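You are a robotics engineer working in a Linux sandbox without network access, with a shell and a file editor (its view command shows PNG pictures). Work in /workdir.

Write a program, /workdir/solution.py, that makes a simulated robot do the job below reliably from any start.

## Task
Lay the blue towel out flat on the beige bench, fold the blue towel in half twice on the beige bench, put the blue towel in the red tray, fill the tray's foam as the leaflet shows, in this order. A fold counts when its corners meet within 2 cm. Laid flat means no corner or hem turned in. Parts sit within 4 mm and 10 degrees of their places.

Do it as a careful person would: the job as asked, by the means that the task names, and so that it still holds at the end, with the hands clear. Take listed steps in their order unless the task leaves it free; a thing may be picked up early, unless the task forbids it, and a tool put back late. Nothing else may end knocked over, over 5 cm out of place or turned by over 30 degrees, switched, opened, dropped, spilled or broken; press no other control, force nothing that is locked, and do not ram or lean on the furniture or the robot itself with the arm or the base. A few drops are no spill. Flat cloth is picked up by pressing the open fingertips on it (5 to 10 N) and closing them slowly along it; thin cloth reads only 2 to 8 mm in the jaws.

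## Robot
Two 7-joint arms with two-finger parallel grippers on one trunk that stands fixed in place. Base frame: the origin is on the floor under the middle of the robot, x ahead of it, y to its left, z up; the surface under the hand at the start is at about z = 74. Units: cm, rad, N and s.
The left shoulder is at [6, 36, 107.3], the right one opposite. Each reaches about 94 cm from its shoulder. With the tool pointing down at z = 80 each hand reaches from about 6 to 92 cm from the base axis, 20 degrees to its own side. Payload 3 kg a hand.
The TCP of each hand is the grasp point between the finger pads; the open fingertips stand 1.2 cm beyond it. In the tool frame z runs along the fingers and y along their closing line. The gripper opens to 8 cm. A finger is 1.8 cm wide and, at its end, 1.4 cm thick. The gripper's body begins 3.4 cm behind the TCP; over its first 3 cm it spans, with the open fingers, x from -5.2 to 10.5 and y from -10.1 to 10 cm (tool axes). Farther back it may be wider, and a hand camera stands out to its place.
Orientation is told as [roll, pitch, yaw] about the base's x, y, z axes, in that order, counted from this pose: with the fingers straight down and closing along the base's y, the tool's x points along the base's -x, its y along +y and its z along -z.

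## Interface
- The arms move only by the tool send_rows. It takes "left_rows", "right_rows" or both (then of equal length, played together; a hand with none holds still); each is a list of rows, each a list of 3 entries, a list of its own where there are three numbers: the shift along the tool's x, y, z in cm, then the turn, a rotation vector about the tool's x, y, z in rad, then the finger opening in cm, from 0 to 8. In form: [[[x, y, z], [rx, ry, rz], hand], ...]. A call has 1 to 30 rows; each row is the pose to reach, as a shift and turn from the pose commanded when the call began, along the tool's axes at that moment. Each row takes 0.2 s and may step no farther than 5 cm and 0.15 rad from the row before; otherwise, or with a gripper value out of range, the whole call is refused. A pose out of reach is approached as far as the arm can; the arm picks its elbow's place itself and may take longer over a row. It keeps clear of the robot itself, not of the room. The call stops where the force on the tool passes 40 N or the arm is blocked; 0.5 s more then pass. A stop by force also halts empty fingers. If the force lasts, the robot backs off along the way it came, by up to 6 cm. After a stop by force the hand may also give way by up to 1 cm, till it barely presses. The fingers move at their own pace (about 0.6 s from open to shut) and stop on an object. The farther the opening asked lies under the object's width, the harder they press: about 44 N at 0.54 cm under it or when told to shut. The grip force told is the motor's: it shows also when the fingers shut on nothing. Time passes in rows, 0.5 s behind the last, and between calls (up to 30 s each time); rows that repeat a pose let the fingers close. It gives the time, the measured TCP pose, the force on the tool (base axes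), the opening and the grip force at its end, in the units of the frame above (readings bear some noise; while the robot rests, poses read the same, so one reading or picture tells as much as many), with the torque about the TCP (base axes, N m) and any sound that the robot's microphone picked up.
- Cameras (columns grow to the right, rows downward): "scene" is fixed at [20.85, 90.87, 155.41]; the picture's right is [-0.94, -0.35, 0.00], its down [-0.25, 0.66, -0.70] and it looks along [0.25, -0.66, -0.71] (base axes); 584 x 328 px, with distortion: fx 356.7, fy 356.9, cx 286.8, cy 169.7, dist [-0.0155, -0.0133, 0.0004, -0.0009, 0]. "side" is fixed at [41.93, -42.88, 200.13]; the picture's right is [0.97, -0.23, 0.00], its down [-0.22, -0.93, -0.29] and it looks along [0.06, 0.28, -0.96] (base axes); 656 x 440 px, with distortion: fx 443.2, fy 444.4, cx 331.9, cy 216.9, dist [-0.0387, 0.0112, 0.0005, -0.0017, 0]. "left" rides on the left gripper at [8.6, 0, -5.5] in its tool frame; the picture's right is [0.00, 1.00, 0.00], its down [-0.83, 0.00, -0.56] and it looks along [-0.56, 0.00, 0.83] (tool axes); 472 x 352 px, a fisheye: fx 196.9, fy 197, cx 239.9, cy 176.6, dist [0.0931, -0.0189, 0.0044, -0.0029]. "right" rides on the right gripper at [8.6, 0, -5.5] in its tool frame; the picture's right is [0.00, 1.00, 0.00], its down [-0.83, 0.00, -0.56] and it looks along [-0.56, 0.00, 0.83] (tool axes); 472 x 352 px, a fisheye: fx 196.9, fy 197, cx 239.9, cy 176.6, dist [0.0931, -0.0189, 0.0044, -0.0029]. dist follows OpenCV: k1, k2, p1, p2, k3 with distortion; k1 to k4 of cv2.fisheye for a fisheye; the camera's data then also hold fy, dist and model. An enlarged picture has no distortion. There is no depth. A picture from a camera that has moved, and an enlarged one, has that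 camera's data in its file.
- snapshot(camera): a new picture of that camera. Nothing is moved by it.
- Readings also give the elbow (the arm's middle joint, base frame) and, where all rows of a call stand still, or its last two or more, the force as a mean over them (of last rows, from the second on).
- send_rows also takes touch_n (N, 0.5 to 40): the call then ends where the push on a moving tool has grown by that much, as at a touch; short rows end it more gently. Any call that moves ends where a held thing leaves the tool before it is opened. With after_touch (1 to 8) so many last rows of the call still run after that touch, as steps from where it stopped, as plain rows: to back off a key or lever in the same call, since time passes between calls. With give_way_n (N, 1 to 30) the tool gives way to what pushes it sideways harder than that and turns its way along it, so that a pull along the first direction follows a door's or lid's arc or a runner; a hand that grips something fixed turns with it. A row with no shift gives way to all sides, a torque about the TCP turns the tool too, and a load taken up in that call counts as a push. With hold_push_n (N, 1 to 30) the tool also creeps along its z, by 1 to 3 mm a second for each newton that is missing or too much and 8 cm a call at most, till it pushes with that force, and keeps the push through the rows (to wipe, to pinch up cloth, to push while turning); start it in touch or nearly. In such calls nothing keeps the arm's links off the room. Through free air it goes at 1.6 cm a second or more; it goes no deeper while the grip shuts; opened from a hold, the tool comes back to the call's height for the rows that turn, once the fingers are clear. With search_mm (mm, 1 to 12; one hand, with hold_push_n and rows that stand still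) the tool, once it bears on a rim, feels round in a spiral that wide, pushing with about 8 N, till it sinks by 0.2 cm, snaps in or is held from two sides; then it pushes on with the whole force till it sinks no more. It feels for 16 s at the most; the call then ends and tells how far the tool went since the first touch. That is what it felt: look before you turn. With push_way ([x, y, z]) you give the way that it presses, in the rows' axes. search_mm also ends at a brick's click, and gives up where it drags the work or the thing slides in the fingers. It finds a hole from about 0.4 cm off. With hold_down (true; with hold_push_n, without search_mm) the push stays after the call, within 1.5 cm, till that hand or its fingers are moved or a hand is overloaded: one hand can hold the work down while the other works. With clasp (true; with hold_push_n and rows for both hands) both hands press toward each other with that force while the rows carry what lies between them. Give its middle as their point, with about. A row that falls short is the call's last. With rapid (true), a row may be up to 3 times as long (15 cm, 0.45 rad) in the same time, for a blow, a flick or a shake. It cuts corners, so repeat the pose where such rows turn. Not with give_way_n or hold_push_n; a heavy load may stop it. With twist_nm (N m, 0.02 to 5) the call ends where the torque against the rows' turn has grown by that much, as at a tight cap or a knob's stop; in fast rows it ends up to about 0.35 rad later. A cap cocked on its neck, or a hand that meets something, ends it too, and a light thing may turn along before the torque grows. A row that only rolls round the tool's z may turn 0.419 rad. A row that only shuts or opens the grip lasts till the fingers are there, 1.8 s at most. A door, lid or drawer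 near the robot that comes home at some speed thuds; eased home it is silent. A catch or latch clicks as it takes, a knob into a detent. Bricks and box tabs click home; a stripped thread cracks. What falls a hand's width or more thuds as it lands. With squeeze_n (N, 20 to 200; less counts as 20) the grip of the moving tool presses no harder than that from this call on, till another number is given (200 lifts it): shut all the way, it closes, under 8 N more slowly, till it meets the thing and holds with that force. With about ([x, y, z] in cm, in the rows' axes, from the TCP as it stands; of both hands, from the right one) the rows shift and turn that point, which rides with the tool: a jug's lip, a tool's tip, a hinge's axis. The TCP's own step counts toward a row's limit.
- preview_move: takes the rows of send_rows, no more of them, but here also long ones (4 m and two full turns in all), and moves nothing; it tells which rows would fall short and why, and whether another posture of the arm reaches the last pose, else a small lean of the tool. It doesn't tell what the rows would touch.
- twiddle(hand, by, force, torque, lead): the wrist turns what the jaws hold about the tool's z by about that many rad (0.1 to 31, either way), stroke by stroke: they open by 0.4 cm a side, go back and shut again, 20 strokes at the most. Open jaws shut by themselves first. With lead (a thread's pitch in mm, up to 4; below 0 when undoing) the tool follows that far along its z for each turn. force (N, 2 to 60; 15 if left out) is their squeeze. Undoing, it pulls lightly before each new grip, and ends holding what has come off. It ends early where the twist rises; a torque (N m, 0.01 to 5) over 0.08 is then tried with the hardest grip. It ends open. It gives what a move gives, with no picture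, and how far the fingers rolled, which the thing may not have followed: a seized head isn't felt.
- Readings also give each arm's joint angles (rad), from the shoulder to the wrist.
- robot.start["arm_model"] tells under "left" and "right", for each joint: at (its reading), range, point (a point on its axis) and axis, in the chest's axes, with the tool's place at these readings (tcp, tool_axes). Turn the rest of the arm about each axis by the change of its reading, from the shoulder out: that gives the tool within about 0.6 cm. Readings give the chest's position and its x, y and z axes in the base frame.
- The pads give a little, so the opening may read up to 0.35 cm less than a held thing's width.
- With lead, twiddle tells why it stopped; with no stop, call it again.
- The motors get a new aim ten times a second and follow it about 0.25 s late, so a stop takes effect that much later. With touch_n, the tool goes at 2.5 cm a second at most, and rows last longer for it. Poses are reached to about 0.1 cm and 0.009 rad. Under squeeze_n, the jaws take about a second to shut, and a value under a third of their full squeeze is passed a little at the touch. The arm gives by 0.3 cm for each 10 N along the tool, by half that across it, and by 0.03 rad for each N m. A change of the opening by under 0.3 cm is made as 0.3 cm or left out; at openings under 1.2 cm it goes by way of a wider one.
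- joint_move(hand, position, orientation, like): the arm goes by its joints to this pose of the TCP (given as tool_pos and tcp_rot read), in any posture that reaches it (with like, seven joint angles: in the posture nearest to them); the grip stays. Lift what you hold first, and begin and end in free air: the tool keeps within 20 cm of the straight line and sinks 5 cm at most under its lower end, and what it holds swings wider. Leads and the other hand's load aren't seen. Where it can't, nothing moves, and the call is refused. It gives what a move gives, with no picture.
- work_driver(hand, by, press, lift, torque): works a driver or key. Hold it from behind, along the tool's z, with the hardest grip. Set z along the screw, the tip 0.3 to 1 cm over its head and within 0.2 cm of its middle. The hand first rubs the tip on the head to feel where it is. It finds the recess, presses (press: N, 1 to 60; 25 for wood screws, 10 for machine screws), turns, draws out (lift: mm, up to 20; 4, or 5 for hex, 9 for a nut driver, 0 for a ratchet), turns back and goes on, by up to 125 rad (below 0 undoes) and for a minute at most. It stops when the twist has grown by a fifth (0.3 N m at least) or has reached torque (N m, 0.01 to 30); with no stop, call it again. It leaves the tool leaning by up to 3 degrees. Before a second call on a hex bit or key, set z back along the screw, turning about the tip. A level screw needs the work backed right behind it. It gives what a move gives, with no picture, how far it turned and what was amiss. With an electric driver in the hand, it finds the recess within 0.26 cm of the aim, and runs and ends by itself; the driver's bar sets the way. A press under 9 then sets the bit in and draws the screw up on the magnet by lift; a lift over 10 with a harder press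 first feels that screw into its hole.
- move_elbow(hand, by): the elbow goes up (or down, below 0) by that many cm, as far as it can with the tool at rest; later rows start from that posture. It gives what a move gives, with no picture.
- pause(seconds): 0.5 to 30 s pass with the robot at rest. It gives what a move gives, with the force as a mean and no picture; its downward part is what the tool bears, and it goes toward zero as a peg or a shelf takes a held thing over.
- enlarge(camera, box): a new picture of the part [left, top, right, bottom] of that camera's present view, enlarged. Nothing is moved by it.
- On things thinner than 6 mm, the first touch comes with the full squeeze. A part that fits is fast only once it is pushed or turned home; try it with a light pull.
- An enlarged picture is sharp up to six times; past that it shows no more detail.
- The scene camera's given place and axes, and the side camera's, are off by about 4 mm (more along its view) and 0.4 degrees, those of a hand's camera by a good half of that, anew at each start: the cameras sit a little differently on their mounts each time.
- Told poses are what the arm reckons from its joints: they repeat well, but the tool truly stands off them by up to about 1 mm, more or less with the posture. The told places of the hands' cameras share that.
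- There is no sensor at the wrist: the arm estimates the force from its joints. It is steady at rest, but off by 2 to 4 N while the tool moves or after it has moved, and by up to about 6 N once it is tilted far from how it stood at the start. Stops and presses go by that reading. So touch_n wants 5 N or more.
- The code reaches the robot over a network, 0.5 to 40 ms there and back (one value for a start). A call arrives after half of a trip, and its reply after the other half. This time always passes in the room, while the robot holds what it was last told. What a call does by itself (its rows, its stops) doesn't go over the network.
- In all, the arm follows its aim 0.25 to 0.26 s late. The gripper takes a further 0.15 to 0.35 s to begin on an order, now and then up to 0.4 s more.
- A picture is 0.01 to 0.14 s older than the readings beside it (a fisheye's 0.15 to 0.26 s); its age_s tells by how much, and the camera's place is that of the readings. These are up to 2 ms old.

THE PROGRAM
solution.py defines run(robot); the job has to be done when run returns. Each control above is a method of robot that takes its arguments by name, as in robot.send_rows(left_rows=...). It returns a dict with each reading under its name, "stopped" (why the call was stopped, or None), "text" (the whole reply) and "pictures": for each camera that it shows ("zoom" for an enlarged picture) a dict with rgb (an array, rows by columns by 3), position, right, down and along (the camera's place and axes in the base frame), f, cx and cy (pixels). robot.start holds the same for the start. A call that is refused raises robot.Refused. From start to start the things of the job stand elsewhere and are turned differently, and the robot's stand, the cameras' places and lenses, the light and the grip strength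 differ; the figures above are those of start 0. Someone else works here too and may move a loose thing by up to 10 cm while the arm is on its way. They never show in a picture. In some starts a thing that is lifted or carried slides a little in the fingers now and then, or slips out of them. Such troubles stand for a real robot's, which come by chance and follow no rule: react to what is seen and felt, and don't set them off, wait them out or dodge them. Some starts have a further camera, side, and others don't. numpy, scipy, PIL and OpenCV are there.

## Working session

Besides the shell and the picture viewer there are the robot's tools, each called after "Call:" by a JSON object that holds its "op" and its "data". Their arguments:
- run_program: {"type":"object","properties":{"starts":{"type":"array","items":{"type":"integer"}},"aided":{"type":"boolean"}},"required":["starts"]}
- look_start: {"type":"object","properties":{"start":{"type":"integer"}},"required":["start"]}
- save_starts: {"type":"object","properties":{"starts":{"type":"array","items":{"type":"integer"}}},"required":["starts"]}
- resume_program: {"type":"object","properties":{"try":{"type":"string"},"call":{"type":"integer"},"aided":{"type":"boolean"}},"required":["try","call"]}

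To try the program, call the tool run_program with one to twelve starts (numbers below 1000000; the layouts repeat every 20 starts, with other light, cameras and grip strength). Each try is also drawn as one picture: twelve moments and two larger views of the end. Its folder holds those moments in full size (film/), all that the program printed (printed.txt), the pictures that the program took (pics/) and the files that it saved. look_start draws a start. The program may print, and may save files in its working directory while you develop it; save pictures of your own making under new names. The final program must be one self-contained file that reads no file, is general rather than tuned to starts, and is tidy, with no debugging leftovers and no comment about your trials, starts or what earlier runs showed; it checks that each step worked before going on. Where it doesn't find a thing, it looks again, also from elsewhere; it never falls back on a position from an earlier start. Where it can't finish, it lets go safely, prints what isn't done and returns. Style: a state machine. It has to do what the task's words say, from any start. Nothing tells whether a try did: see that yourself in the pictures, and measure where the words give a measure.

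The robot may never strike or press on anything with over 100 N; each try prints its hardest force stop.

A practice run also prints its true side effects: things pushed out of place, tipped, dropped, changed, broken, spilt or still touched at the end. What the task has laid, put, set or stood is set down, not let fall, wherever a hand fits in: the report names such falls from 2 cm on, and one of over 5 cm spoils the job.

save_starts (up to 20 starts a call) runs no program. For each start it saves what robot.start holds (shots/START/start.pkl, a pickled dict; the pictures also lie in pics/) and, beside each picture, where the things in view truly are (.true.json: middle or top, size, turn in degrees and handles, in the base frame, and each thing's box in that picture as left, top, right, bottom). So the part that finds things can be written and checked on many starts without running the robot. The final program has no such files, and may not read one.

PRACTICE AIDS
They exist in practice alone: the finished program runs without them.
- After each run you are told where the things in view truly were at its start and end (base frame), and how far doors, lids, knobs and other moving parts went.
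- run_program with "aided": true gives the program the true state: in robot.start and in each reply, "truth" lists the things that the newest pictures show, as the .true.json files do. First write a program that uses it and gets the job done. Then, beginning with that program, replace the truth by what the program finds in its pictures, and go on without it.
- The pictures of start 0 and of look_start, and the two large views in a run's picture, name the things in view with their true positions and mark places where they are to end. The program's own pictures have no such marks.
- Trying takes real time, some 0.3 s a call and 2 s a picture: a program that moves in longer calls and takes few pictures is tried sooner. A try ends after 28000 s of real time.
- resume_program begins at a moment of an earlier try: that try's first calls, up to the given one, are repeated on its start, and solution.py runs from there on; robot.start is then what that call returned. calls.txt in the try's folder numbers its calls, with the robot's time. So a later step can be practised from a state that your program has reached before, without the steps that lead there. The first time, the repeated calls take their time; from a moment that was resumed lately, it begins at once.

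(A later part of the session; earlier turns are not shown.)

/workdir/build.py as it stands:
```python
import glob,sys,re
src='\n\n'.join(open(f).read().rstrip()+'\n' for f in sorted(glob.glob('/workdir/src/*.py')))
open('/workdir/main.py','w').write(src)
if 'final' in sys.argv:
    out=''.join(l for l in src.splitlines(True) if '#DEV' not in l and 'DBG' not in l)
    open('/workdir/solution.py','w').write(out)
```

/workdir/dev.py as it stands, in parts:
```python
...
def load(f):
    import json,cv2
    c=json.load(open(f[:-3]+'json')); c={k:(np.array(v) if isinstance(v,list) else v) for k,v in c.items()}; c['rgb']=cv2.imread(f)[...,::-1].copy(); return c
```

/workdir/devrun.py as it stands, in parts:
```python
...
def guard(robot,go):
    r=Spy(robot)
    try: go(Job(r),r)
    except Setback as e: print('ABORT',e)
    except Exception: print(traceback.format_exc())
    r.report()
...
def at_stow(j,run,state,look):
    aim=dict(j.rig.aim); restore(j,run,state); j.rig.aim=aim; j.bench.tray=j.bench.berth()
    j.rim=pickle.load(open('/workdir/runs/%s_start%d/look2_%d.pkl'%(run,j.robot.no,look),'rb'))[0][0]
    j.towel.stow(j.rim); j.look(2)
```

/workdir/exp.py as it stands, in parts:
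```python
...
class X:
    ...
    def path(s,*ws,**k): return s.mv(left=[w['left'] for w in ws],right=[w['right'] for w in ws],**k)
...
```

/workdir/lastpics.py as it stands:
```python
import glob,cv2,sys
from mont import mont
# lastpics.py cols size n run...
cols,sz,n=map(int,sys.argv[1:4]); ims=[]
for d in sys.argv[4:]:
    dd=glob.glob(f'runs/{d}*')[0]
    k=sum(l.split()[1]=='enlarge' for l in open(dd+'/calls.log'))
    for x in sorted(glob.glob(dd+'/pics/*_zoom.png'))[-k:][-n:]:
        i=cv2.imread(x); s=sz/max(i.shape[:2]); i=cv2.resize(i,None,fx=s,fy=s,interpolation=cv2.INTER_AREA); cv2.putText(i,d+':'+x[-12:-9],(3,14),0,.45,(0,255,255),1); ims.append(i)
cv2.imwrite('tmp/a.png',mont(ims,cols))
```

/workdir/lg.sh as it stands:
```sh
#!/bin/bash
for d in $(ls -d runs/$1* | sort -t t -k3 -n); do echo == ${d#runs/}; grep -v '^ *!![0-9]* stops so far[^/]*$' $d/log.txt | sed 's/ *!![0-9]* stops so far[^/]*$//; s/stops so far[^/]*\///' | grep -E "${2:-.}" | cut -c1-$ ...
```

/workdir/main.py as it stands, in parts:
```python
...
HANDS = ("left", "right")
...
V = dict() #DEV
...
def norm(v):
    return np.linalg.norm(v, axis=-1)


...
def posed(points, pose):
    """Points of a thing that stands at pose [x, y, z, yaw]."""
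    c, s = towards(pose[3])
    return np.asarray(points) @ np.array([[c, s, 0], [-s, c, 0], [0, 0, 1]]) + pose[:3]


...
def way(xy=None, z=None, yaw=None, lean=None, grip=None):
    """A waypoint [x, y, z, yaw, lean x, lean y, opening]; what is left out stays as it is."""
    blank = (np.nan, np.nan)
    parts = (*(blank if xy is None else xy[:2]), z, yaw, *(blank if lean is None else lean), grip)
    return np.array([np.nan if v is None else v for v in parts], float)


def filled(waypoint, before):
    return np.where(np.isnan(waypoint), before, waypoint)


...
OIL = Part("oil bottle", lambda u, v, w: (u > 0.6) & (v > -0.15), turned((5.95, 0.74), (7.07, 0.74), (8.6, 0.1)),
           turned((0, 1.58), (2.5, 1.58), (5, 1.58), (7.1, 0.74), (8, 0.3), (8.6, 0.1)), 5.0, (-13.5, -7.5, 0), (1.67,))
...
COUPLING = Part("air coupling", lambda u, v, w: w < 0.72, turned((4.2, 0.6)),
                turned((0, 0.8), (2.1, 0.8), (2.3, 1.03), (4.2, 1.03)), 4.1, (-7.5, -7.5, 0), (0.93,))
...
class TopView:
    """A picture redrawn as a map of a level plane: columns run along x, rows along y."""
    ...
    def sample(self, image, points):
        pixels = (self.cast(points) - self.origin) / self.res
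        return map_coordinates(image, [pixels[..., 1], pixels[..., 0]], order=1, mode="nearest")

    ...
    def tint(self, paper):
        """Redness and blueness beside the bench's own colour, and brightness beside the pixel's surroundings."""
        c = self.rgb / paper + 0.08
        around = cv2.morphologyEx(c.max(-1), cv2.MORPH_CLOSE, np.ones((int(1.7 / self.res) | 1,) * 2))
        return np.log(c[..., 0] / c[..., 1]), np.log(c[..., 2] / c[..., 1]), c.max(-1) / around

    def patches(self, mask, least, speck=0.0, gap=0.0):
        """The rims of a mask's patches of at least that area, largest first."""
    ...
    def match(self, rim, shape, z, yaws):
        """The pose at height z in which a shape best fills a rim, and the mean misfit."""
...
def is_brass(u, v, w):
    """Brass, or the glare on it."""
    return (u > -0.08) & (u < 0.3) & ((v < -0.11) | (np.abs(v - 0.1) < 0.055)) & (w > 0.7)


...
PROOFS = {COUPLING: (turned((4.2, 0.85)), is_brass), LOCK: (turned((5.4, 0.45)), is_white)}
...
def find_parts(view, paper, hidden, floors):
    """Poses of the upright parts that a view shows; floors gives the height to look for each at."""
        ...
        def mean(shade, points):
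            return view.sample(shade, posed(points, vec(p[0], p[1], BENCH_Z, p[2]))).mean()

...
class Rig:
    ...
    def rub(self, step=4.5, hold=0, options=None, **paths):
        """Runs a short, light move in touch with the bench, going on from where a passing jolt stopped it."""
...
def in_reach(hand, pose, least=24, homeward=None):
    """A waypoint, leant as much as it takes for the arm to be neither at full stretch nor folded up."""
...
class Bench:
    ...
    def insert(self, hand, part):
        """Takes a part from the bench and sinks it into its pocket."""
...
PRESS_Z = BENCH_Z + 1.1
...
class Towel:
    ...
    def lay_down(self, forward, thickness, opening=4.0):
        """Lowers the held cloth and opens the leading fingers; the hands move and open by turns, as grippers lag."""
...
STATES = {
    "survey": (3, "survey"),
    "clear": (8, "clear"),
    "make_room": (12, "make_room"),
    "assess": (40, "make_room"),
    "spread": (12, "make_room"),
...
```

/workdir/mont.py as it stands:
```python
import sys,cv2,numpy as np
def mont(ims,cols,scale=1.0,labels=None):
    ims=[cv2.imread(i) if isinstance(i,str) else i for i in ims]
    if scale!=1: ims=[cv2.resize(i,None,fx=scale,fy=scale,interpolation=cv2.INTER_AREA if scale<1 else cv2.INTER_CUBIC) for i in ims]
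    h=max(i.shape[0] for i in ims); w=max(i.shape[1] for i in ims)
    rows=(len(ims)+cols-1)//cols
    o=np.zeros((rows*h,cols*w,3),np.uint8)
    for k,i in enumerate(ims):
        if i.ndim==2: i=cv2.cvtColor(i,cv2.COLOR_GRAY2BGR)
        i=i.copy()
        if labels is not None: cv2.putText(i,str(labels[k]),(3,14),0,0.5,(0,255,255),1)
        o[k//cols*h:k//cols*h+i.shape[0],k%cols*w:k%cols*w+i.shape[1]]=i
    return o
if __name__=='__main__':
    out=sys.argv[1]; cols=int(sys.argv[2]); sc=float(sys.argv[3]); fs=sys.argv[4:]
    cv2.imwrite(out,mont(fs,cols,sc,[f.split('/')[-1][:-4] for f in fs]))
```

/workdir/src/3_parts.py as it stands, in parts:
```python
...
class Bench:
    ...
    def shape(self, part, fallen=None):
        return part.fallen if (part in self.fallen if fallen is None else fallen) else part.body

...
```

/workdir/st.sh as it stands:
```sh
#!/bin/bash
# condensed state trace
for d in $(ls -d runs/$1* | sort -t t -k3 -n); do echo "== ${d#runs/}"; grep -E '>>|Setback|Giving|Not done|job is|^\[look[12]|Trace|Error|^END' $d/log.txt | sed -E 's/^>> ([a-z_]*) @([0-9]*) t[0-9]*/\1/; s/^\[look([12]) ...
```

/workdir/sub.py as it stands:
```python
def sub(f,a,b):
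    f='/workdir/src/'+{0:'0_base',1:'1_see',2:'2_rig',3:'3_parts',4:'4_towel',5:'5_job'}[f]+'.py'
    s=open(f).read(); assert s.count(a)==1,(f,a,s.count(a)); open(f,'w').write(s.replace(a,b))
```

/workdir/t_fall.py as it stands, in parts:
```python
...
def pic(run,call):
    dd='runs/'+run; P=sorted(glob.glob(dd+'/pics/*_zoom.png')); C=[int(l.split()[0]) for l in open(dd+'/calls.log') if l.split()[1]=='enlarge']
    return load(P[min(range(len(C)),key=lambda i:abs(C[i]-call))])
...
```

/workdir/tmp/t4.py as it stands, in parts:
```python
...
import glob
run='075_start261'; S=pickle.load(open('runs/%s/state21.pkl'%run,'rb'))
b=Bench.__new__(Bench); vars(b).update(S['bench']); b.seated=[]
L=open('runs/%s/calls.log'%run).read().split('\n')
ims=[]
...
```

View /workdir/tmp/a.png

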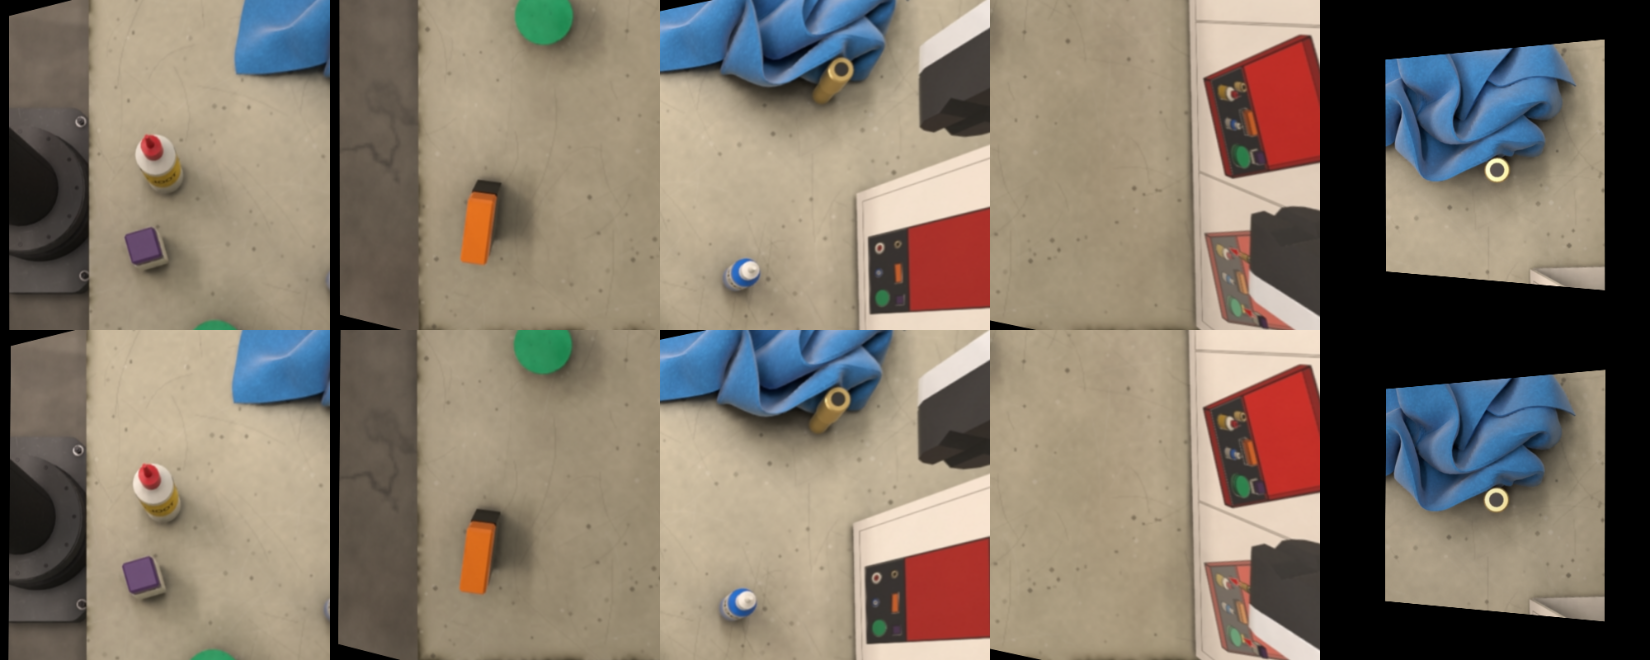

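```bash
cd /workdir && cat > tmp/t5.py <<'EOF'
import sys; sys.path.insert(0,'/workdir')
from t_fall import *
import main
main.DBG=lambda *a: print('   ',a[0].name,a[1],a[2]) if a[0] is COUPLING else 0
run='075_start261'; S=pickle.load(open('runs/%s/state21.pkl'%run,'rb')); paper=S['bench']['paper']['left']; print(paper)
for c in (13,17):
    cam=pic(run,c); v=TopView(cam,(65.9,10.8),9,77,0.05 if c==17 else .07); t=v.tint(paper)
    for rim in v.patches(COUPLING.colour(*t),0.6,speck=.25,gap=.1):
        pose,mis=v.match(rim,COUPLING.marker,74,[0.]); 
        if norm(pose[:2]-(65.9,10.8))<2:
            ring=posed(PROOFS[COUPLING][0],pose)
            print(c,pose,mis,is_brass(*(v.sample(x,ring) for x in t)).mean()); print([np.round(v.sample(x,ring)[::4],2) for x in t],[v.sample(v.rgb[...,k],ring).mean() for k in range(3)])
    find_parts(v,paper,~v.seen,{COUPLING:74})
EOF
python tmp/t5.py
```

```text
[164.44 150.61 127.92]
13 [65.47 10.87 74.    0.1 ] 0.01287323697655186 1.0
[array([0.07, 0.09, 0.09, 0.09, 0.09, 0.08, 0.06, 0.06], dtype=float32), array([-0.23, -0.29, -0.3 , -0.31, -0.29, -0.25, -0.21, -0.21], dtype=float32), array([1.  , 1.  , 1.  , 1.  , 0.87, 0.79, 0.87, 0.98], dtype=float32)] [184.56145, 155.35852, 99.18982]
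    air coupling [65.47 10.87 74.    0.1 ] 0.01287323697655186
17 [65.38 10.17 74.   -0.13] 1.5800696150108535 0.09375
[array([ 0.06,  0.01, -0.01, -0.08, -0.11, -0.65, -0.63, -0.28], dtype=float32), array([-0.24,  0.02,  0.11, -0.02,  0.15,  0.48,  0.49,  0.35], dtype=float32), array([0.49, 0.39, 0.39, 1.  , 0.33, 0.92, 0.81, 0.55], dtype=float32)] [102.70499, 116.60041, 119.91366]
17 [65.58 10.86 74.   -0.  ] 0.010018999616860653 0.53125
[array([-0.05, -0.05, -0.07, -0.08, -0.08, -0.08, -0.08, -0.06], dtype=float32), array([-0.17, -0.17, -0.14, -0.08, -0.01, -0.06, -0.09, -0.14], dtype=float32), array([1., 1., 1., 1., 1., 1., 1., 1.], dtype=float32)] [253.67815, 249.58055, 189.75153]
    air coupling None inf
```

```bash
cd /workdir && python - <<'EOF'
from sub import sub
sub(1,"return (u > -0.08) & (u < 0.3) & ((v < -0.11) | (np.abs(v - 0.1) < 0.055)) & (w > 0.7)","return (u > -0.14) & (u < 0.3) & (v < 0.155) & ((v < -0.11) | (v > 0.045) | (u < -0.055)) & (w > 0.7)")
sub(3,"if score > {OIL: 0.57, COUPLING: 0.72}.get(part, 0.62):","if score > ({OIL: 0.57, COUPLING: 0.8}.get(part, 0.62) if part in found else 0.57):")
EOF
python build.py; python tmp/t5.py | tail -1; ls t_*.py; cat > solution.py <<'EOF'
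import sys; sys.path.insert(0,'/workdir')
from devrun import *
def go(j,r):
    main.V.update(pics=1)
    main.STATES.update(fold_twice=(3,'make_room'),stow=(2,'make_room'),spread=(5,'make_room'),fold_once=(3,'make_room'),clear=(4,'clear'),dock=(5,'dock'),shake_out=(4,'make_room'),draw_out=(6,'make_room'))
    j.run()
def run(robot): guard(robot,go)
EOF
python -m pyflakes main.py 2>&1 | head
```

```text
    air coupling [65.58 10.86 74.   -0.  ] 0.010018999616860653
t_col.py
t_corner.py
t_fall.py
t_fall2.py
t_foam.py
t_part.py
python3.13: No module named pyflakes
```

```bash
cd /workdir && cp solution.py tmp/batch.py && cat > solution.py <<'EOF'
import sys; sys.path.insert(0,'/workdir')
from devrun import *
def go(j,r):
    main.V.update(pics=1)
    at_stow(j,'075',131,145)
def run(robot): guard(robot,go)
EOF
```

```text
(no output)
```

Call:
{"op": "resume_program", "data": {"try": "075_start270", "call": 145, "aided": true}}

```text
start 270: the program ran to its end; ended at 316 s after 34 calls; force stops 0; side effects: none; picture: runs/084_start270/film.png
truly, at the start (base frame, cm): blue towel middle [62.6, -7.1, 75.8], its own corners [[65.7, -6.0, 74.1], [69.7, -16.0, 75.9], [61.3, -21.1, 74.1], [57.3, 2.1, 74.1]], 33% lying open; beige bench top [59.7, -2.0, 74.0], turned -90.0 degrees; red tray top [63.0, -34.0, 74.4], turned -90.0 degrees; grease tin middle [61.6, 17.4, 75.8], turned 83.0 degrees; oil bottle middle [43.5, 39.9, 78.3], turned -13.0 degrees; threadlock bottle middle [55.3, 16.6, 77.5], turned 59.0 degrees; bit case middle [47.2, 30.5, 76.1], turned -4.0 degrees; earplug case middle [59.7, 24.6, 76.0], turned 114.0 degrees; air coupling middle [37.8, 43.7, 76.1], turned -85.0 degrees; leaflet middle [75.8, 32.1, 88.3],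 turned -90.0 degrees; red tray middle [56.5, -34.0, 75.5], turned -90.0 degrees
truly, at the end (base frame, cm): blue towel middle [56.6, -35.0, 74.9], its own corners [[64.5, -43.3, 75.7], [62.4, -42.6, 74.5], [62.5, -43.3, 74.7], [64.3, -43.0, 75.4]], 26% lying open; beige bench top [59.7, -2.0, 74.0], turned -90.0 degrees; red tray top [56.4, -35.0, 74.4], turned -92.0 degrees; grease tin middle [41.2, 23.1, 75.8], turned 93.0 degrees; oil bottle middle [43.5, 39.9, 78.3], turned -13.0 degrees; threadlock bottle middle [57.1, 35.1, 77.5], turned 82.0 degrees; bit case middle [47.2, 30.5, 76.1], turned -4.0 degrees; earplug case middle [59.7, 24.6, 76.0], turned 114.0 degrees; air coupling middle [37.8, 43.7, 76.1], turned -85.0 degrees; red tray middle [49.9, -34.8, 75.5], turned -92.0 degrees; leaflet middle [75.8, 32.1, 88.3], turned -90.0 degrees
```

```bash
cd /workdir; ./lg.sh 084; python lastpics.py 3 480 6 084
```

```text
== 084_start270
  aside 6 7.0 [-0.23  0.09]  press [(0.44, 9), (0.33, 8)]  press [(0.3, 9)]  !!9 stopped in row 14 (left hand): the held thing left the tool
 shut [0.85, 1.34] lifted [0.44, 0.79]
[lifted] #16 t289/225 (29.0 0.6 1.1) (29.6 1.3 0.1) (30.0 1.3 0.2) (29.5 0.7 1.3) 0.19 top 6.3 MEET 1.3
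  span 14.8 [0 1 2 8]
[hung] #24 t299/303 (30.0 -20.2 2.6) (26.9 -20.2 1.8) (27.0 -20.1 1.6) (30.2 -19.8 1.9) 0.06 top 18.9 MEET 3.3
[down] #27 t305/349 (28.5 -21.0 1.5) (26.4 -20.1 0.5) (26.6 -20.8 0.6) (28.3 -20.7 1.3) 0.21 top 4.7 MEET 2.3
[open] #29 t309/381 (28.5 -20.9 1.6) (26.4 -20.1 0.5) (26.4 -20.8 0.7) (28.3 -20.6 1.4) 0.26 top 2.4 MEET 2.2
[look2] #32 t316/396 (28.5 -20.8 1.7) (26.4 -20.1 0.5) (26.5 -20.8 0.7) (28.3 -20.5 1.4) 0.26 top 2.4 MEET 2.2
   neat True [16.95 17.13] area 289 fill 0.995 gap 0.4 groove 0.0 0.0 c [ 20.52 -24.57] -0.01
[end] #32 t316/396 (28.5 -20.8 1.7) (26.4 -20.1 0.5) (26.5 -20.8 0.7) (28.3 -20.5 1.4) 0.26 top 2.4 MEET 2.2
   in tray [[14.9, -8.0, 1.7], [12.8, -7.4, 0.5], [12.9, -8.1, 0.7], [14.7, -7.7, 1.4]]
END tray [-6.6 -0.8] -2.0 oil 82.05/-0.50/0 gre 50.61/-0.50/0 bit 64.69/-0.50/88 thr 72.93/-0.50/0 air 85.84/-0.50/0 ear 53.82/-0.50/26
```

View /workdir/tmp/a.png

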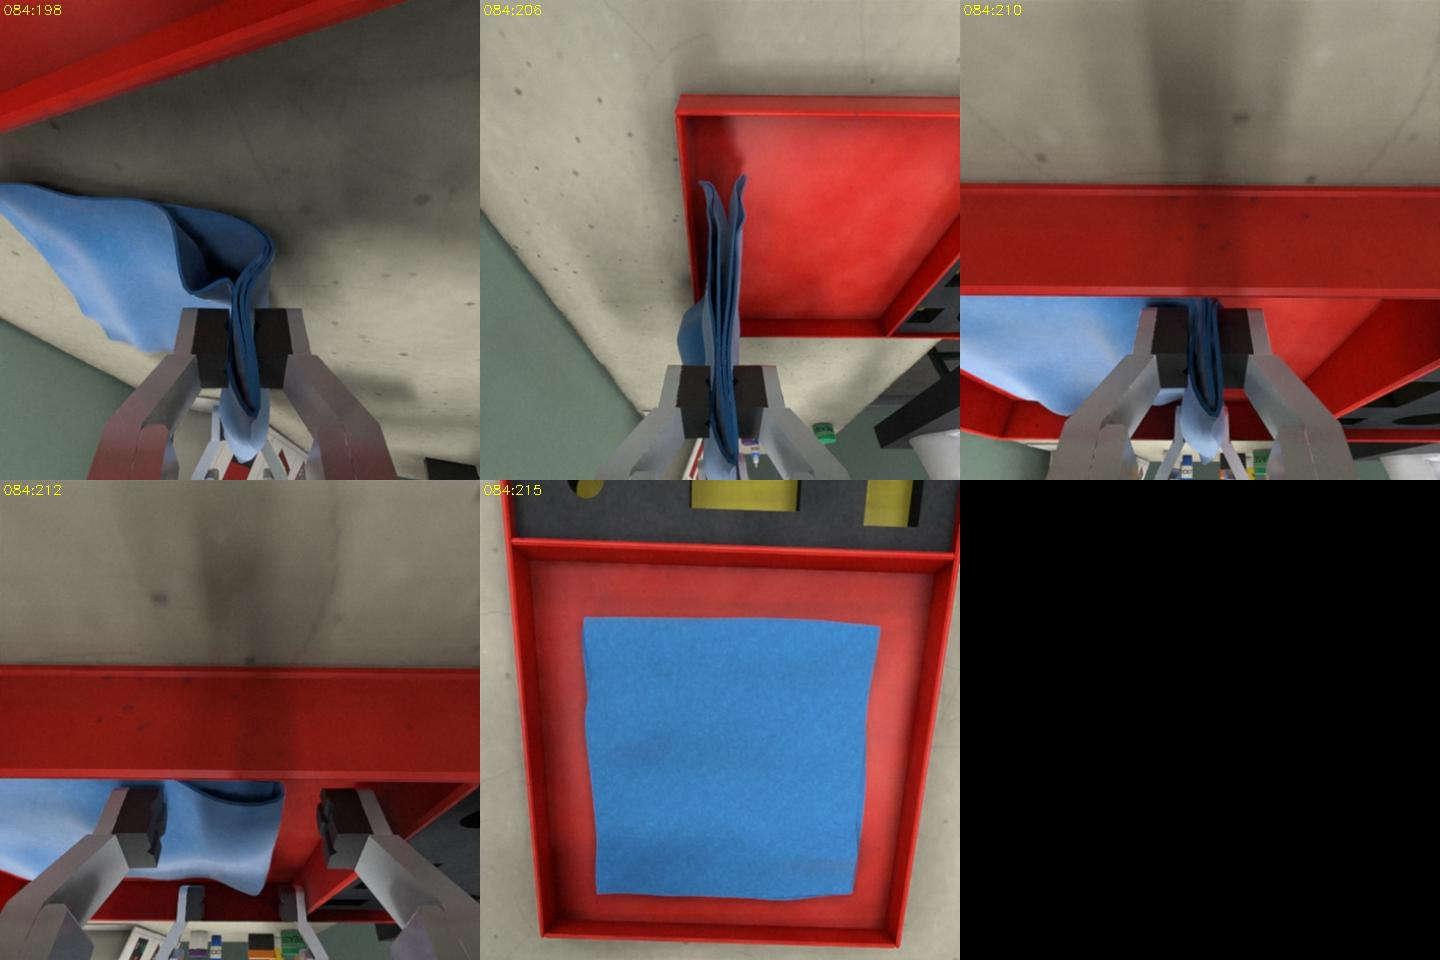

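```bash
cd /workdir && python - <<'EOF'
from sub import sub
sub(4,'''    def lay_down(self, forward, thickness, opening=4.0):
        """Lowers the held cloth and opens the leading fingers; the hands move and open by turns, as grippers lag."""
        rig = self.rig
        rig.rub(step=0.3, **{h: way(z=PRESS_Z + 0.55 + thickness + 0.7 * norm(rig.aim[h][4:6])) for h in HANDS})
''','''    def lay_down(self, forward, thickness, opening=4.0, drag=0.0):
        """Lowers the held cloth, drags it taut and opens the leading fingers; the hands move and open by turns, as grippers lag."""
        rig = self.rig
        ends = {h: in_reach(h, filled(way(rig.aim[h][:2] + forward * drag), rig.aim[h]), 0) for h in HANDS}
        rig.rub(step=0.3, **{h: [way(z=PRESS_Z + 0.55 + thickness + 0.7 * norm(end[4:6]), lean=end[4:6]), way(end)] for h, end in ends.items()})
''')
sub(4,"(bite - 6.5, 79.5), (bite - 9.6, 77.8))","(bite - 6.0, 79.5), (bite - 7.1, 77.6))")
sub(4,"self.lay_down(-u, 0.9, 5.0)","self.lay_down(-u, 0.8, 5.0, drag=2.7)")
EOF
python build.py; cp tmp/batch.py solution.py
```

```text
(no output)
```

Call:
{"op": "run_program", "data": {"starts": [280,283,292,293,294,296], "aided": true}}

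```text
start 280: the program ran to its end; ended at 778 s after 439 calls; force stops 0; side effects: none; picture: runs/085_start280/film.png
truly, at the start (base frame, cm): blue towel middle [50.6, -1.5, 76.1], its own corners [[53.5, 1.0, 74.1], [61.7, -4.2, 75.8], [54.1, -10.4, 74.1], [37.4, 3.6, 74.1]], 30% lying open; beige bench top [59.7, -2.0, 74.0], turned -90.0 degrees; red tray top [63.0, -34.0, 74.4], turned -90.0 degrees; grease tin middle [38.4, 24.1, 75.8], turned -108.0 degrees; oil bottle middle [51.5, 32.7, 78.3], turned -66.0 degrees; threadlock bottle middle [56.8, 30.6, 77.5], turned -89.0 degrees; bit case middle [62.4, 14.6, 76.1], turned -94.0 degrees; earplug case middle [52.4, 23.7, 76.0], turned 13.0 degrees; air coupling middle [46.4, 45.1, 76.1], turned 60.0 degrees; leaflet middle [76.2, 33.4, 88.3], turned -91.0 degrees; red tray middle [56.5, -34.0, 75.5], turned -90.0 degrees
truly, at the end (base frame, cm): blue towel middle [63.8, -33.7, 75.0], its own corners [[68.9, -42.4, 75.6], [71.3, -41.2, 74.5], [71.6, -41.7, 74.5], [69.8, -41.8, 75.1]], 25% lying open; beige bench top [59.7, -2.0, 74.0], turned -90.0 degrees; red tray top [63.7, -33.8, 74.4], turned -93.0 degrees; grease tin middle [44.7, -25.7, 76.2], turned 138.0 degrees; oil bottle middle [43.4, -40.2, 78.7], turned 63.0 degrees; threadlock bottle middle [43.3, -33.1, 77.9], turned -142.0 degrees; bit case middle [49.8, -32.5, 76.5], turned -93.0 degrees; earplug case middle [52.4, 23.7, 76.0], turned 13.0 degrees; air coupling middle [46.4, 45.1, 76.1], turned 60.0 degrees; leaflet middle [76.2, 33.4, 88.3], turned -91.0 degrees; red tray middle [57.2, -33.5, 75.5], turned -93.0 degrees

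start 283: the program ran to its end; ended at 388 s after 215 calls; force stops 1, the hardest at 40 N; side effects: none; picture: runs/085_start283/film.png
truly, at the start (base frame, cm): blue towel middle [66.9, 10.0, 76.1], its own corners [[69.7, 12.5, 74.2], [77.3, 6.2, 75.2], [70.2, -2.3, 74.7], [57.8, 18.9, 74.1]], 28% lying open; beige bench top [69.8, 8.0, 74.0], turned -90.0 degrees; red tray top [73.0, -24.0, 74.4], turned -90.0 degrees; grease tin middle [59.9, 51.3, 75.8], turned -85.0 degrees; oil bottle middle [62.5, 29.2, 78.3], turned -119.0 degrees; threadlock bottle middle [59.5, 35.4, 77.5], turned -109.0 degrees; bit case middle [72.3, 26.9, 76.1], turned 150.0 degrees; earplug case middle [46.9, 34.3, 76.0], turned 5.0 degrees; air coupling middle [72.4, 51.7, 76.1], turned 49.0 degrees; leaflet middle [84.9, 43.8, 88.3], turned -90.0 degrees; red tray middle [66.5, -24.0, 75.5], turned -90.0 degrees
truly, at the end (base frame, cm): blue towel middle [55.7, 1.7, 74.7], its own corners [[59.1, 14.1, 74.8], [59.4, 16.6, 74.1], [70.6, -6.6, 74.9], [47.6, -11.3, 74.5]], 44% lying open; beige bench top [69.8, 8.0, 74.0], turned -90.0 degrees; red tray top [73.2, -23.7, 74.4], turned -90.0 degrees; grease tin middle [59.9, 51.3, 75.8], turned -85.0 degrees; oil bottle middle [49.5, 59.3, 78.3], turned 40.0 degrees; threadlock bottle middle [59.5, 35.4, 77.5], turned -109.0 degrees; bit case middle [68.8, 40.3, 76.1], turned 0.0 degrees; earplug case middle [46.9, 34.3, 76.0], turned 5.0 degrees; air coupling middle [72.4, 51.7, 76.1], turned 49.0 degrees; leaflet middle [84.9, 43.8, 88.3], turned -90.0 degrees; red tray middle [66.7, -23.6, 75.5], turned -90.0 degrees

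start 292: the program ran to its end; ended at 575 s after 291 calls; force stops 0; side effects: none; picture: runs/085_start292/film.png
truly, at the start (base frame, cm): blue towel middle [63.5, -3.5, 76.1], its own corners [[67.1, -3.1, 74.1], [70.2, -11.8, 75.5], [66.6, -14.6, 74.1], [56.4, 3.5, 74.1]], 29% lying open; beige bench top [64.7, -2.0, 74.0], turned -90.0 degrees; red tray top [68.0, -34.0, 74.4], turned -90.0 degrees; grease tin middle [54.4, 40.2, 75.8], turned 97.0 degrees; oil bottle middle [64.9, 21.8, 78.3], turned -133.0 degrees; threadlock bottle middle [64.4, 31.1, 77.5], turned 169.0 degrees; bit case middle [54.6, 22.9, 76.1], turned -159.0 degrees; earplug case middle [56.0, 15.2, 76.0], turned -138.0 degrees; air coupling middle [63.6, 12.0, 76.1], turned 0.0 degrees; red tray middle [61.5, -34.0, 75.5], turned -90.0 degrees; leaflet middle [81.4, 36.5, 88.3], turned -90.0 degrees
truly, at the end (base frame, cm): blue towel middle [69.7, -31.8, 75.7], its own corners [[71.4, -33.5, 74.7], [72.1, -32.7, 74.5], [75.7, -42.0, 74.5], [74.1, -35.9, 74.7]], 25% lying open; beige bench top [64.7, -2.0, 74.0], turned -90.0 degrees; red tray top [68.5, -34.0, 74.4], turned -93.0 degrees; grease tin middle [49.4, -26.1, 76.2], turned 39.0 degrees; oil bottle middle [48.1, -40.6, 78.7], turned -175.0 degrees; threadlock bottle middle [47.9, -33.5, 77.9], turned 104.0 degrees; bit case middle [54.4, -33.0, 76.5], turned 88.0 degrees; earplug case middle [55.1, -25.5, 76.4], turned 87.0 degrees; air coupling middle [54.2, -41.0, 76.5], turned -93.0 degrees; leaflet middle [81.4, 36.5, 88.3], turned -90.0 degrees; red tray middle [62.0, -33.7, 75.5], turned -93.0 degrees

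start 293: the program ran to its end; ended at 366 s after 191 calls; force stops 0; side effects: none; picture: runs/085_start293/film.png
truly, at the start (base frame, cm): blue towel middle [61.5, -11.7, 75.9], its own corners [[65.2, -10.1, 74.1], [70.9, -15.6, 75.6], [65.6, -23.0, 75.1], [52.7, -3.4, 74.1]], 31% lying open; beige bench top [59.7, -7.0, 74.0], turned -90.0 degrees; red tray top [63.0, -39.0, 74.4], turned -90.0 degrees; grease tin middle [50.2, 22.5, 75.8], turned 7.0 degrees; oil bottle middle [42.0, 32.1, 78.3], turned -12.0 degrees; threadlock bottle middle [61.6, 21.7, 77.5], turned 20.0 degrees; bit case middle [49.5, 34.5, 76.1], turned -66.0 degrees; earplug case middle [62.0, 33.5, 76.0], turned 24.0 degrees; air coupling middle [41.5, 38.9, 76.1], turned 105.0 degrees; leaflet middle [75.8, 31.4, 88.3], turned -94.0 degrees; red tray middle [56.5, -39.0, 75.5], turned -90.0 degrees
truly, at the end (base frame, cm): blue towel middle [54.5, -14.9, 74.4], its own corners [[37.9, -27.5, 74.1], [37.7, 0.2, 74.1], [71.4, 1.1, 74.2], [69.6, -26.6, 74.1]], 86% lying open; beige bench top [59.7, -7.0, 74.0], turned -90.0 degrees; red tray top [63.1, -39.5, 74.4], turned -91.0 degrees; grease tin middle [50.2, 22.5, 75.8], turned 7.0 degrees; oil bottle middle [42.0, 32.1, 78.3], turned -12.0 degrees; threadlock bottle middle [61.6, 21.7, 77.5], turned 20.0 degrees; bit case middle [49.5, 34.5, 76.1], turned -66.0 degrees; earplug case middle [62.0, 33.5, 76.0], turned 24.0 degrees; air coupling middle [41.5, 38.9, 76.1], turned 105.0 degrees; leaflet middle [75.8, 31.4, 88.3], turned -94.0 degrees; red tray middle [56.6, -39.4, 75.5], turned -91.0 degrees

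start 294: the program ran to its end; ended at 632 s after 322 calls; force stops 0; side effects: none; picture: runs/085_start294/film.png
truly, at the start (base frame, cm): blue towel middle [61.0, 5.8, 76.0], its own corners [[63.7, 6.4, 74.4], [69.7, 1.3, 74.2], [65.2, -5.0, 74.1], [50.7, 15.3, 74.3]], 31% lying open; beige bench top [59.8, 3.0, 74.0], turned -90.0 degrees; red tray top [63.0, -29.0, 74.4], turned -90.0 degrees; grease tin middle [51.9, 40.5, 75.8], turned 171.0 degrees; oil bottle middle [41.1, 25.3, 78.3], turned 20.0 degrees; threadlock bottle middle [56.0, 31.1, 77.5], turned -148.0 degrees; bit case middle [40.4, 32.0, 76.1], turned -1.0 degrees; earplug case middle [58.9, 21.0, 76.0], turned 142.0 degrees; air coupling middle [49.1, 49.5, 76.1], turned 173.0 degrees; red tray middle [56.5, -29.0, 75.5], turned -90.0 degrees; leaflet middle [76.3, 36.4, 88.3], turned -89.0 degrees
truly, at the end (base frame, cm): blue towel middle [64.2, -29.4, 75.0], its own corners [[69.8, -38.7, 75.0], [69.7, -35.6, 74.5], [71.6, -37.1, 74.5], [71.9, -37.5, 75.3]], 26% lying open; beige bench top [59.8, 3.0, 74.0], turned -90.0 degrees; red tray top [63.6, -28.6, 74.4], turned -93.0 degrees; grease tin middle [44.5, -20.4, 76.2], turned 147.0 degrees; oil bottle middle [43.1, -35.0, 78.7], turned -80.0 degrees; threadlock bottle middle [43.1, -27.9, 77.9], turned 151.0 degrees; bit case middle [49.6, -27.2, 76.5], turned -93.0 degrees; earplug case middle [50.3, -19.8, 76.4], turned 87.0 degrees; air coupling middle [49.2, -35.3, 76.5], turned -35.0 degrees; leaflet middle [76.3, 36.4, 88.3], turned -89.0 degrees; red tray middle [57.1, -28.2, 75.5], turned -93.0 degrees

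start 296: the program ran to its end; ended at 570 s after 292 calls; force stops 3, the hardest at 42 N; side effects: none; picture: runs/085_start296/film.png
truly, at the start (base frame, cm): blue towel middle [57.0, 10.1, 75.9], its own corners [[60.0, 12.3, 74.1], [67.2, 6.4, 75.0], [60.8, -2.0, 74.1], [47.1, 18.9, 74.1]], 32% lying open; beige bench top [64.7, 8.0, 74.0], turned -90.0 degrees; red tray top [68.0, -24.0, 74.4], turned -90.0 degrees; grease tin middle [46.9, 22.9, 75.8], turned 83.0 degrees; oil bottle middle [57.6, 44.7, 78.3], turned 31.0 degrees; threadlock bottle middle [65.2, 44.6, 77.5], turned 6.0 degrees; bit case middle [63.1, 33.3, 76.1], turned 27.0 degrees; earplug case middle [49.3, 44.8, 76.0], turned 135.0 degrees; air coupling middle [59.5, 22.2, 76.1], turned -15.0 degrees; red tray middle [61.5, -24.0, 75.5], turned -90.0 degrees; leaflet middle [81.9, 45.1, 88.3], turned -91.0 degrees
truly, at the end (base frame, cm): blue towel middle [57.8, 2.8, 74.8], its own corners [[45.7, 10.8, 74.1], [64.9, 15.8, 74.1], [75.9, -10.9, 74.1], [44.6, -12.4, 74.1]], 75% lying open; beige bench top [64.7, 8.0, 74.0], turned -90.0 degrees; red tray top [68.1, -24.1, 74.4], turned -90.0 degrees; grease tin middle [44.8, 53.9, 75.8], turned -152.0 degrees; oil bottle middle [57.6, 44.7, 78.3], turned 31.0 degrees; threadlock bottle middle [65.2, 44.6, 77.5], turned 6.0 degrees; bit case middle [63.1, 33.3, 76.1], turned 27.0 degrees; earplug case middle [49.3, 44.8, 76.0], turned 135.0 degrees; air coupling middle [52.0, 33.0, 76.1], turned 60.0 degrees; leaflet middle [81.9, 45.1, 88.3], turned -91.0 degrees; red tray middle [61.6, -24.0, 75.5], turned -90.0 degrees
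```

```bash
cd /workdir; ./st.sh 085; ./lg.sh 085 'END|in tray|\[end|Setback|Error'
```

```text
== 085_start280
survey clear mr spread spread draw_out spread draw_out fold_once <0.9> fold_twice <1.0> stow <1.0> <3.3> dock fill take l oil 0.6 [51.6 32.9 78.3 1.6 -0.7 -0. ] -2.4 in [-0.02 -0.06 -0.07] 3.16 >> seat @266 t501 fill take l gre 0.5 [38.4 24.1 77.5 -0.4 0.1 0.3] -2.4 in [ 0.01 -0.06 -0.2 ] 4.8 >> seat @278 t526 fill take l bit 1.7 [60.7 42.8 77.4 -0. 0. 0. ] -1.6 in [ 0.09 -0.06 1.69] 2.18 search [ 0.06 -0.16 -0.06] [-1.25 0.72 6.5 ] 2.18 >> seat @291 t557 fill take l thr 0.6 [56.8 30.6 78.4 -0.2 0. 0. ] -1.1 in [ 0.05 -0.05 -0.07] 2.22 >> seat @303 t582 fill { the air coupling does not stand where it did} dock fill { the air coupling does not stand where it did} dock fill { the air coupling 

== 085_start283
survey clear mr spread shake_out spread spread shake_out { a hand missed the towel} mr spread { a move was cut short} mr spread shake_out { a hand missed the towel} mr Giving up on 'spread'. tidy Not done: lay the towel flat; fold it twice; put it in the tray; fill the foam 

== 085_start292
survey clear mr spread draw_out fold_once <0.4> fold_twice <1.4> stow <1.4> <3.6> dock fill take l oil 1.2 [64.9 21.8 78.3 -1.7 0.7 -0.1] -2.4 in [-0.04 -0. -0.12] 3.1 >> seat @214 t413 fill take l gre 0.5 [54.4 40.2 77.4 0.2 -0. 0. ] -0.8 in [-0.07 0.05 1.58] 4.82 search [-0.08 0.36 -0.07] [1.03 0.52 6.12] 4.82 >> seat @227 t447 fill take l bit 2.1 [54.7 22.9 77.4 0.4 -0. 0. ] -1.6 in [ 0.02 0.02 -0.15] 2.18 >> seat @239 t470 fill take l thr 0.6 [64.5 31.1 78.4 0. -0. 0. ] -1.1 in [ 0.02 0.01 -0.01] 2.21 >> seat @251 t495 fill take l air 0.9 [44.2 22.7 77.5 -3.2 0. 0.3] -3.7 in [ 0. -0.08 1.68] 2.05 search [ 0.11 0.14 -0.1 ] [-0.53 1.46 5.02] 2.05 >> seat @264 t522 fill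 take l ear 0.2 [49.3

== 085_start293
survey clear mr spread spread { a hand missed the towel} mr shake_out spread spread shake_out spread draw_out Giving up on 'spread'. tidy Not done: lay the towel flat; fold it twice; put it in the tray; fill the foam 

== 085_start294
survey clear mr spread draw_out fold_once <0.5> fold_twice <1.1> stow <1.1> <2.9> dock fill take l oil 1.2 [59.4 56.9 78.3 1.6 -0.7 0. ] -2.4 in [-0.11 -0.04 -0.23] 3.1 >> seat @215 t426 fill take l gre 0.5 [52. 40.3 77.4 -0.4 0. 0. ] -0.8 in [ 0. -0.09 -0.2 ] 4.79 >> seat @227 t451 fill take l bit 2.1 [40.4 31.9 77.4 -0. 0. 0. ] -1.6 in [-0.09 -0.07 -0.13] 2.2 >> seat @239 t473 fill take l thr 0.6 [56. 30.9 78.4 -0.1 0. 0. ] -1.1 in [ 0.03 -0.03 1.85] 2.2 search [ 0.09 -0.4 0.03] [ 0.06 -1.08 8.13] 2.2 >> seat @252 t506 fill { a move was cut short} dock fill take l air 0.9 [55.8 6. 77.5 -1.6 -0.3 -0. ] -3.7 in [-0.11 0.04 -0.11] 2.05 >> seat @296 t584 fill take l ear 0.6 [42.3 42.1 78.2 -0.

== 085_start296
survey clear mr spread draw_out fold_once <1.7> fold_twice <2.7> { the second fold is not neat} mr shake_out { a hand missed the towel} mr spread { a hand missed the towel} mr shake_out spread { a move was cut short} mr shake_out spread draw_out spread Giving up on 'spread'. tidy Not done: lay the towel flat; fold it twice; put it in the tray; fill the foam 

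== 085_start280
Setback in 'fill': the air coupling does not stand where it did
Setback in 'fill': the air coupling does not stand where it did
Setback in 'fill': the air coupling does not stand where it did
Setback in 'fill': the air coupling does not stand where it did
Setback in 'fill': the air coupling does not stand where it did
[end] #439 t778/2440 (33.0 -19.9 1.6) (35.3 -18.7 0.5) (35.6 -19.2 0.5) (33.8 -19.3 1.1) 0.25 top 3.1 MEET 2.8
   in tray [[12.1, -8.3, 1.6], [14.5, -7.0, 0.5], [14.8, -7.4, 0.5], [13.0, -7.6, 1.1]]
END tray [0.7 0.5] -3.0 oil 0.11/-0.10/0 gre 0.17/-0.10/0 bit 0.10/-0.10/0 thr 0.11/-0.10/0 air 85.75/-0.50/0 ear 48.87/-0.50/16
== 085_start283
Setback in 'shake_out': a hand missed the towel
Setback in 'spread': a move was cut short
Setback in 'shake_out': a hand missed the towel
[end] #215 t388/1323 (13.1 26.6 0.8) (13.4 29.1 0.1) (24.5 5.9 0.9) (1.6 1.2 0.5) 0.44 top 3.5 
   in tray [[-7.6, 37.7, 0.8], [-7.3, 40.2, 0.1], [3.9, 17.0, 0.9], [-19.1, 12.3, 0.5]]
END tray [0.2 0.4] 0.0 oil 90.48/-0.50/0 gre 68.18/-0.50/0 bit 64.09/-0.50/-90 thr 59.76/-0.50/0 air 83.85/-0.50/0 ear 51.47/-0.50/5
== 085_start292
[end] #291 t575/1936 (30.5 -11.0 0.7) (31.1 -10.2 0.5) (34.8 -19.5 0.5) (33.1 -13.4 0.7) 0.25 top 4.3 meet 3.6
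   in tray [[9.4, 0.7, 0.7], [10.0, 1.5, 0.5], [14.1, -7.6, 0.5], [12.2, -1.6, 0.7]]
END tray [0.5 0.3] -3.0 oil 0.12/-0.10/0 gre 0.07/-0.10/0 bit 0.26/-0.10/1 thr 0.19/-0.10/0 air 0.22/-0.10/0 ear 0.21/-0.10/0
== 085_start293
Setback in 'spread': a hand missed the towel
[end] #191 t366/1439 (1.9 0.0 0.1) (1.8 27.7 0.1) (35.5 28.6 0.2) (33.6 0.9 0.1) 0.86 top 3.3 
   in tray [[-18.9, 11.6, 0.1], [-19.6, 39.3, 0.1], [14.1, 40.8, 0.2], [12.8, 13.0, 0.1]]
END tray [ 0.1 -0.4] -1.0 oil 78.77/-0.50/0 gre 55.06/-0.50/0 bit 73.24/-0.50/25 thr 64.11/-0.50/0 air 85.99/-0.50/0 ear 65.96/-0.50/25
== 085_start294
Setback in 'fill': a move was cut short
[end] #321 t632/1975 (33.8 -21.2 1.0) (33.7 -18.1 0.5) (35.5 -19.6 0.5) (35.9 -20.0 1.3) 0.26 top 2.6 MEET 3.1
   in tray [[13.2, -9.8, 1.0], [13.0, -6.7, 0.5], [14.9, -8.1, 0.5], [15.3, -8.5, 1.3]]
END tray [0.6 0.8] -3.0 oil 0.13/-0.10/0 gre 0.13/-0.10/0 bit 0.09/-0.10/0 thr 0.06/-0.10/0 air 0.02/-0.10/0 ear 0.04/-0.10/0
== 085_start296
Setback in 'fold_twice': the second fold is not neat
Setback in 'shake_out': a hand missed the towel
Setback in 'spread': a hand missed the towel
Setback in 'spread': a move was cut short
[end] #292 t570/2173 (4.7 23.3 0.1) (23.9 28.3 0.1) (34.9 1.6 0.1) (3.6 0.1 0.1) 0.75 top 4.1 
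   in tray [[-15.9, 34.8, 0.1], [3.3, 39.8, 0.1], [14.3, 13.1, 0.1], [-17.0, 11.6, 0.1]]
END tray [0.1 0. ] 0.0 oil 76.79/-0.50/0 gre 71.00/-0.50/0 bit 57.48/-0.50/-63 thr 71.18/-0.50/0 air 64.53/-0.50/0 ear 61.01/-0.50/-45
```

```bash
cd /workdir && for s in 280 292 294; do ./lg.sh 085_start$s | sed -n '1p;/>> stow/,/>> dock/p' | head -16; done; python - <<'EOF'
import glob,cv2
from mont import mont
ims=[]
for s in (280,292,294):
    dd=f'runs/085_start{s}'; P=sorted(glob.glob(dd+'/pics/*_zoom.png')); L=[l for l in open(dd+'/calls.log') if l.split()[1]=='enlarge']
    k=[i for i,l in enumerate(L) if 'box=[110,40' in l][0]
    for x in P[k-1:k+4]:
        i=cv2.imread(x); q=380/max(i.shape[:2]); i=cv2.resize(i,None,fx=q,fy=q,interpolation=cv2.INTER_AREA); cv2.putText(i,str(s),(3,14),0,.45,(0,255,255),1); ims.append(i)
cv2.imwrite('tmp/a.png',mont(ims,5))
EOF
```

```text
== 085_start280
>> stow @176 t321
[look2] #190 t343/1316 (28.6 2.6 1.0) (28.5 2.4 0.1) (28.3 2.0 0.2) (28.5 1.6 0.4) 0.27 top 2.5 MEET 1.0
   neat True [16.88 17.12] area 288 fill 0.997 gap 0.9 groove 2.1 0.4 c [23.9   0.17] -0.37
  aside 6 7.0 [-0.23  0.09]  press [(0.44, 8), (0.35, 11)]  press [(0.31, 9)]  !!199 stopped in row 13 (left hand): the held thing left the tool
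  !!200 stopped in row 3 (left hand): the held thing left the tool
 shut [0.97, 1.36]  !!204 stopped in row 6 (left hand): the held thing left the tool
 lifted [0.55, 0.43]
[lifted] #208 t379/1529 (30.6 1.4 1.0) (32.1 1.6 0.1) (32.0 1.2 0.2) (32.2 0.9 0.2) 0.2 top 6.3 MEET 1.7
  span 13.9 [-1  2  7]
[hung] #215 t388/1605 (31.0 -20.3 4.0) (27.6 -18.6 0.5) (28.0 -19.3 0.5) (30.5 -20.2 2.0) 0.07 top 18.9 MEET 3.7
[down] #218 t395/1668 (25.9 -20.9 1.8) (27.9 -18.6 0.5) (28.8 -19.8 1.3) (27.0 -20.2 1.5) 0.2 top 5.1 MEET 3.0
[open] #220 t405/1731 (25.5 -21.0 1.6) (27.8 -18.6 0.5) (28.5 -19.9 1.3) (26.6 -20.3 1.2) 0.24 top 3.1 MEET 3.3
[look2] #223 t412/1747 (25.6 -21.0 1.6) (27.8 -18.6 0.5) (28.5 -19.9 1.3) (26.6 -20.3 1.1) 0.25 top 3.1 MEET 3.3
   neat True [16.54 17.1 ] area 281 fill 0.994 gap 0.9 groove 1.3 0.0 c [ 20.37 -24.43] -0.01
  inside -1.0 groove 0.0
== 085_start292
>> stow @121 t232
[look2] #135 t255/900 (28.1 7.8 0.2) (29.3 7.0 0.2) (28.1 7.7 0.7) (29.0 8.0 0.2) 0.27 top 2.7 MEET 1.4
   neat True [17.06 17.25] area 293 fill 0.996 gap 0.4 groove 0.0 0.0 c [23.89  5.68] -0.31
   no 6 7.0 left hand would fall short: row 7, 8 (row 7: the arm would meet the other arm; short by 1.0 cm and 0.0 rad; no clear posture reaches the last pose from here; it does with the tool turned b
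   no 6 8.5 left hand would fall short: row 8 (row 8: the arm would meet the other arm; short by 2.2 cm and 0.0 rad; no clear posture reaches the last pose from here; it does with the tool turned by [
   no 6 10.0 right hand would fall short: row 8 (row 8: the arm would meet the other arm; short by 1.1 cm and 0.035 rad; another posture of the arm reaches the last pose)
  aside 6 11.5 [-0.24  0.08]  press [(0.5, 10), (0.4, 11)]  !!143 stopped in row 17 (right hand): the held thing left the tool
  press [(0.33, 9)]  !!148 stopped in row 13 (left hand): the held thing left the tool
  !!149 stopped in row 2 (left hand): the held thing left the tool
 shut [0.76, 0.66]  !!153 stopped in row 9 (left hand): the held thing left the tool
 lifted [0.49, 1.09]
[lifted] #157 t301/1219 (30.6 7.5 0.2) (31.8 6.7 0.2) (29.8 6.8 0.6) (30.1 7.6 0.1) 0.19 top 6.7 MEET 2.1
  span 14.4 [-2  0  1  4]
[hung] #165 t313/1312 (24.0 -6.3 0.5) (24.3 -5.9 0.5) (30.0 -14.6 2.6) (27.1 -10.8 1.1) 0.12 top 18.8 meet 4.7
[down] #168 t320/1375 (23.5 -6.9 0.7) (24.1 -5.9 0.5) (28.6 -14.6 0.5) (26.2 -9.2 0.7) 0.21 top 5.3 meet 3.5
== 085_start294
>> stow @125 t241
[look2] #139 t263/904 (27.6 -2.5 0.9) (28.2 -2.6 0.1) (27.8 -3.0 0.1) (28.2 -3.4 0.9) 0.27 top 2.1 MEET 1.1
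   neat True [16.77 17.26] area 288 fill 0.997 gap 0.4 groove 0.6 0.0 c [23.33 -4.57] -0.39
  aside 6 7.0 [-0.23  0.09]  press [(0.39, 9), (0.36, 7)]  press [(0.24, 7)] shut [0.65, 1.3] lifted [0.43, 0.43]
[lifted] #154 t299/1138 (28.8 -3.4 0.8) (30.2 -2.9 0.1) (29.9 -3.3 0.2) (30.2 -3.8 0.8) 0.18 top 6.2 MEET 1.6
  span 13.7 [ 0  2 10]
[hung] #161 t309/1228 (30.2 -26.7 4.2) (27.6 -23.6 0.5) (28.2 -25.6 1.7) (30.2 -25.9 1.8) 0.06 top 18.7 MEET 4.1
[down] #164 t316/1301 (27.7 -26.9 2.0) (26.8 -24.3 0.5) (28.5 -25.6 0.5) (29.2 -26.1 1.9) 0.21 top 4.4 MEET 3.0
[open] #166 t325/1359 (27.4 -27.0 1.6) (26.8 -24.3 0.5) (28.5 -25.7 0.5) (29.0 -26.1 1.7) 0.26 top 2.7 MEET 2.8
[look2] #169 t333/1374 (27.5 -27.0 1.7) (26.8 -24.3 0.5) (28.5 -25.7 0.5) (29.0 -26.1 1.7) 0.26 top 2.7 MEET 2.9
   neat True [16.72 16.96] area 283 fill 0.999 gap 0.4 groove 0.0 0.0 c [ 21.34 -30.03] -0.05
  inside -1.3 groove 0.0
>> dock @169 t333
```

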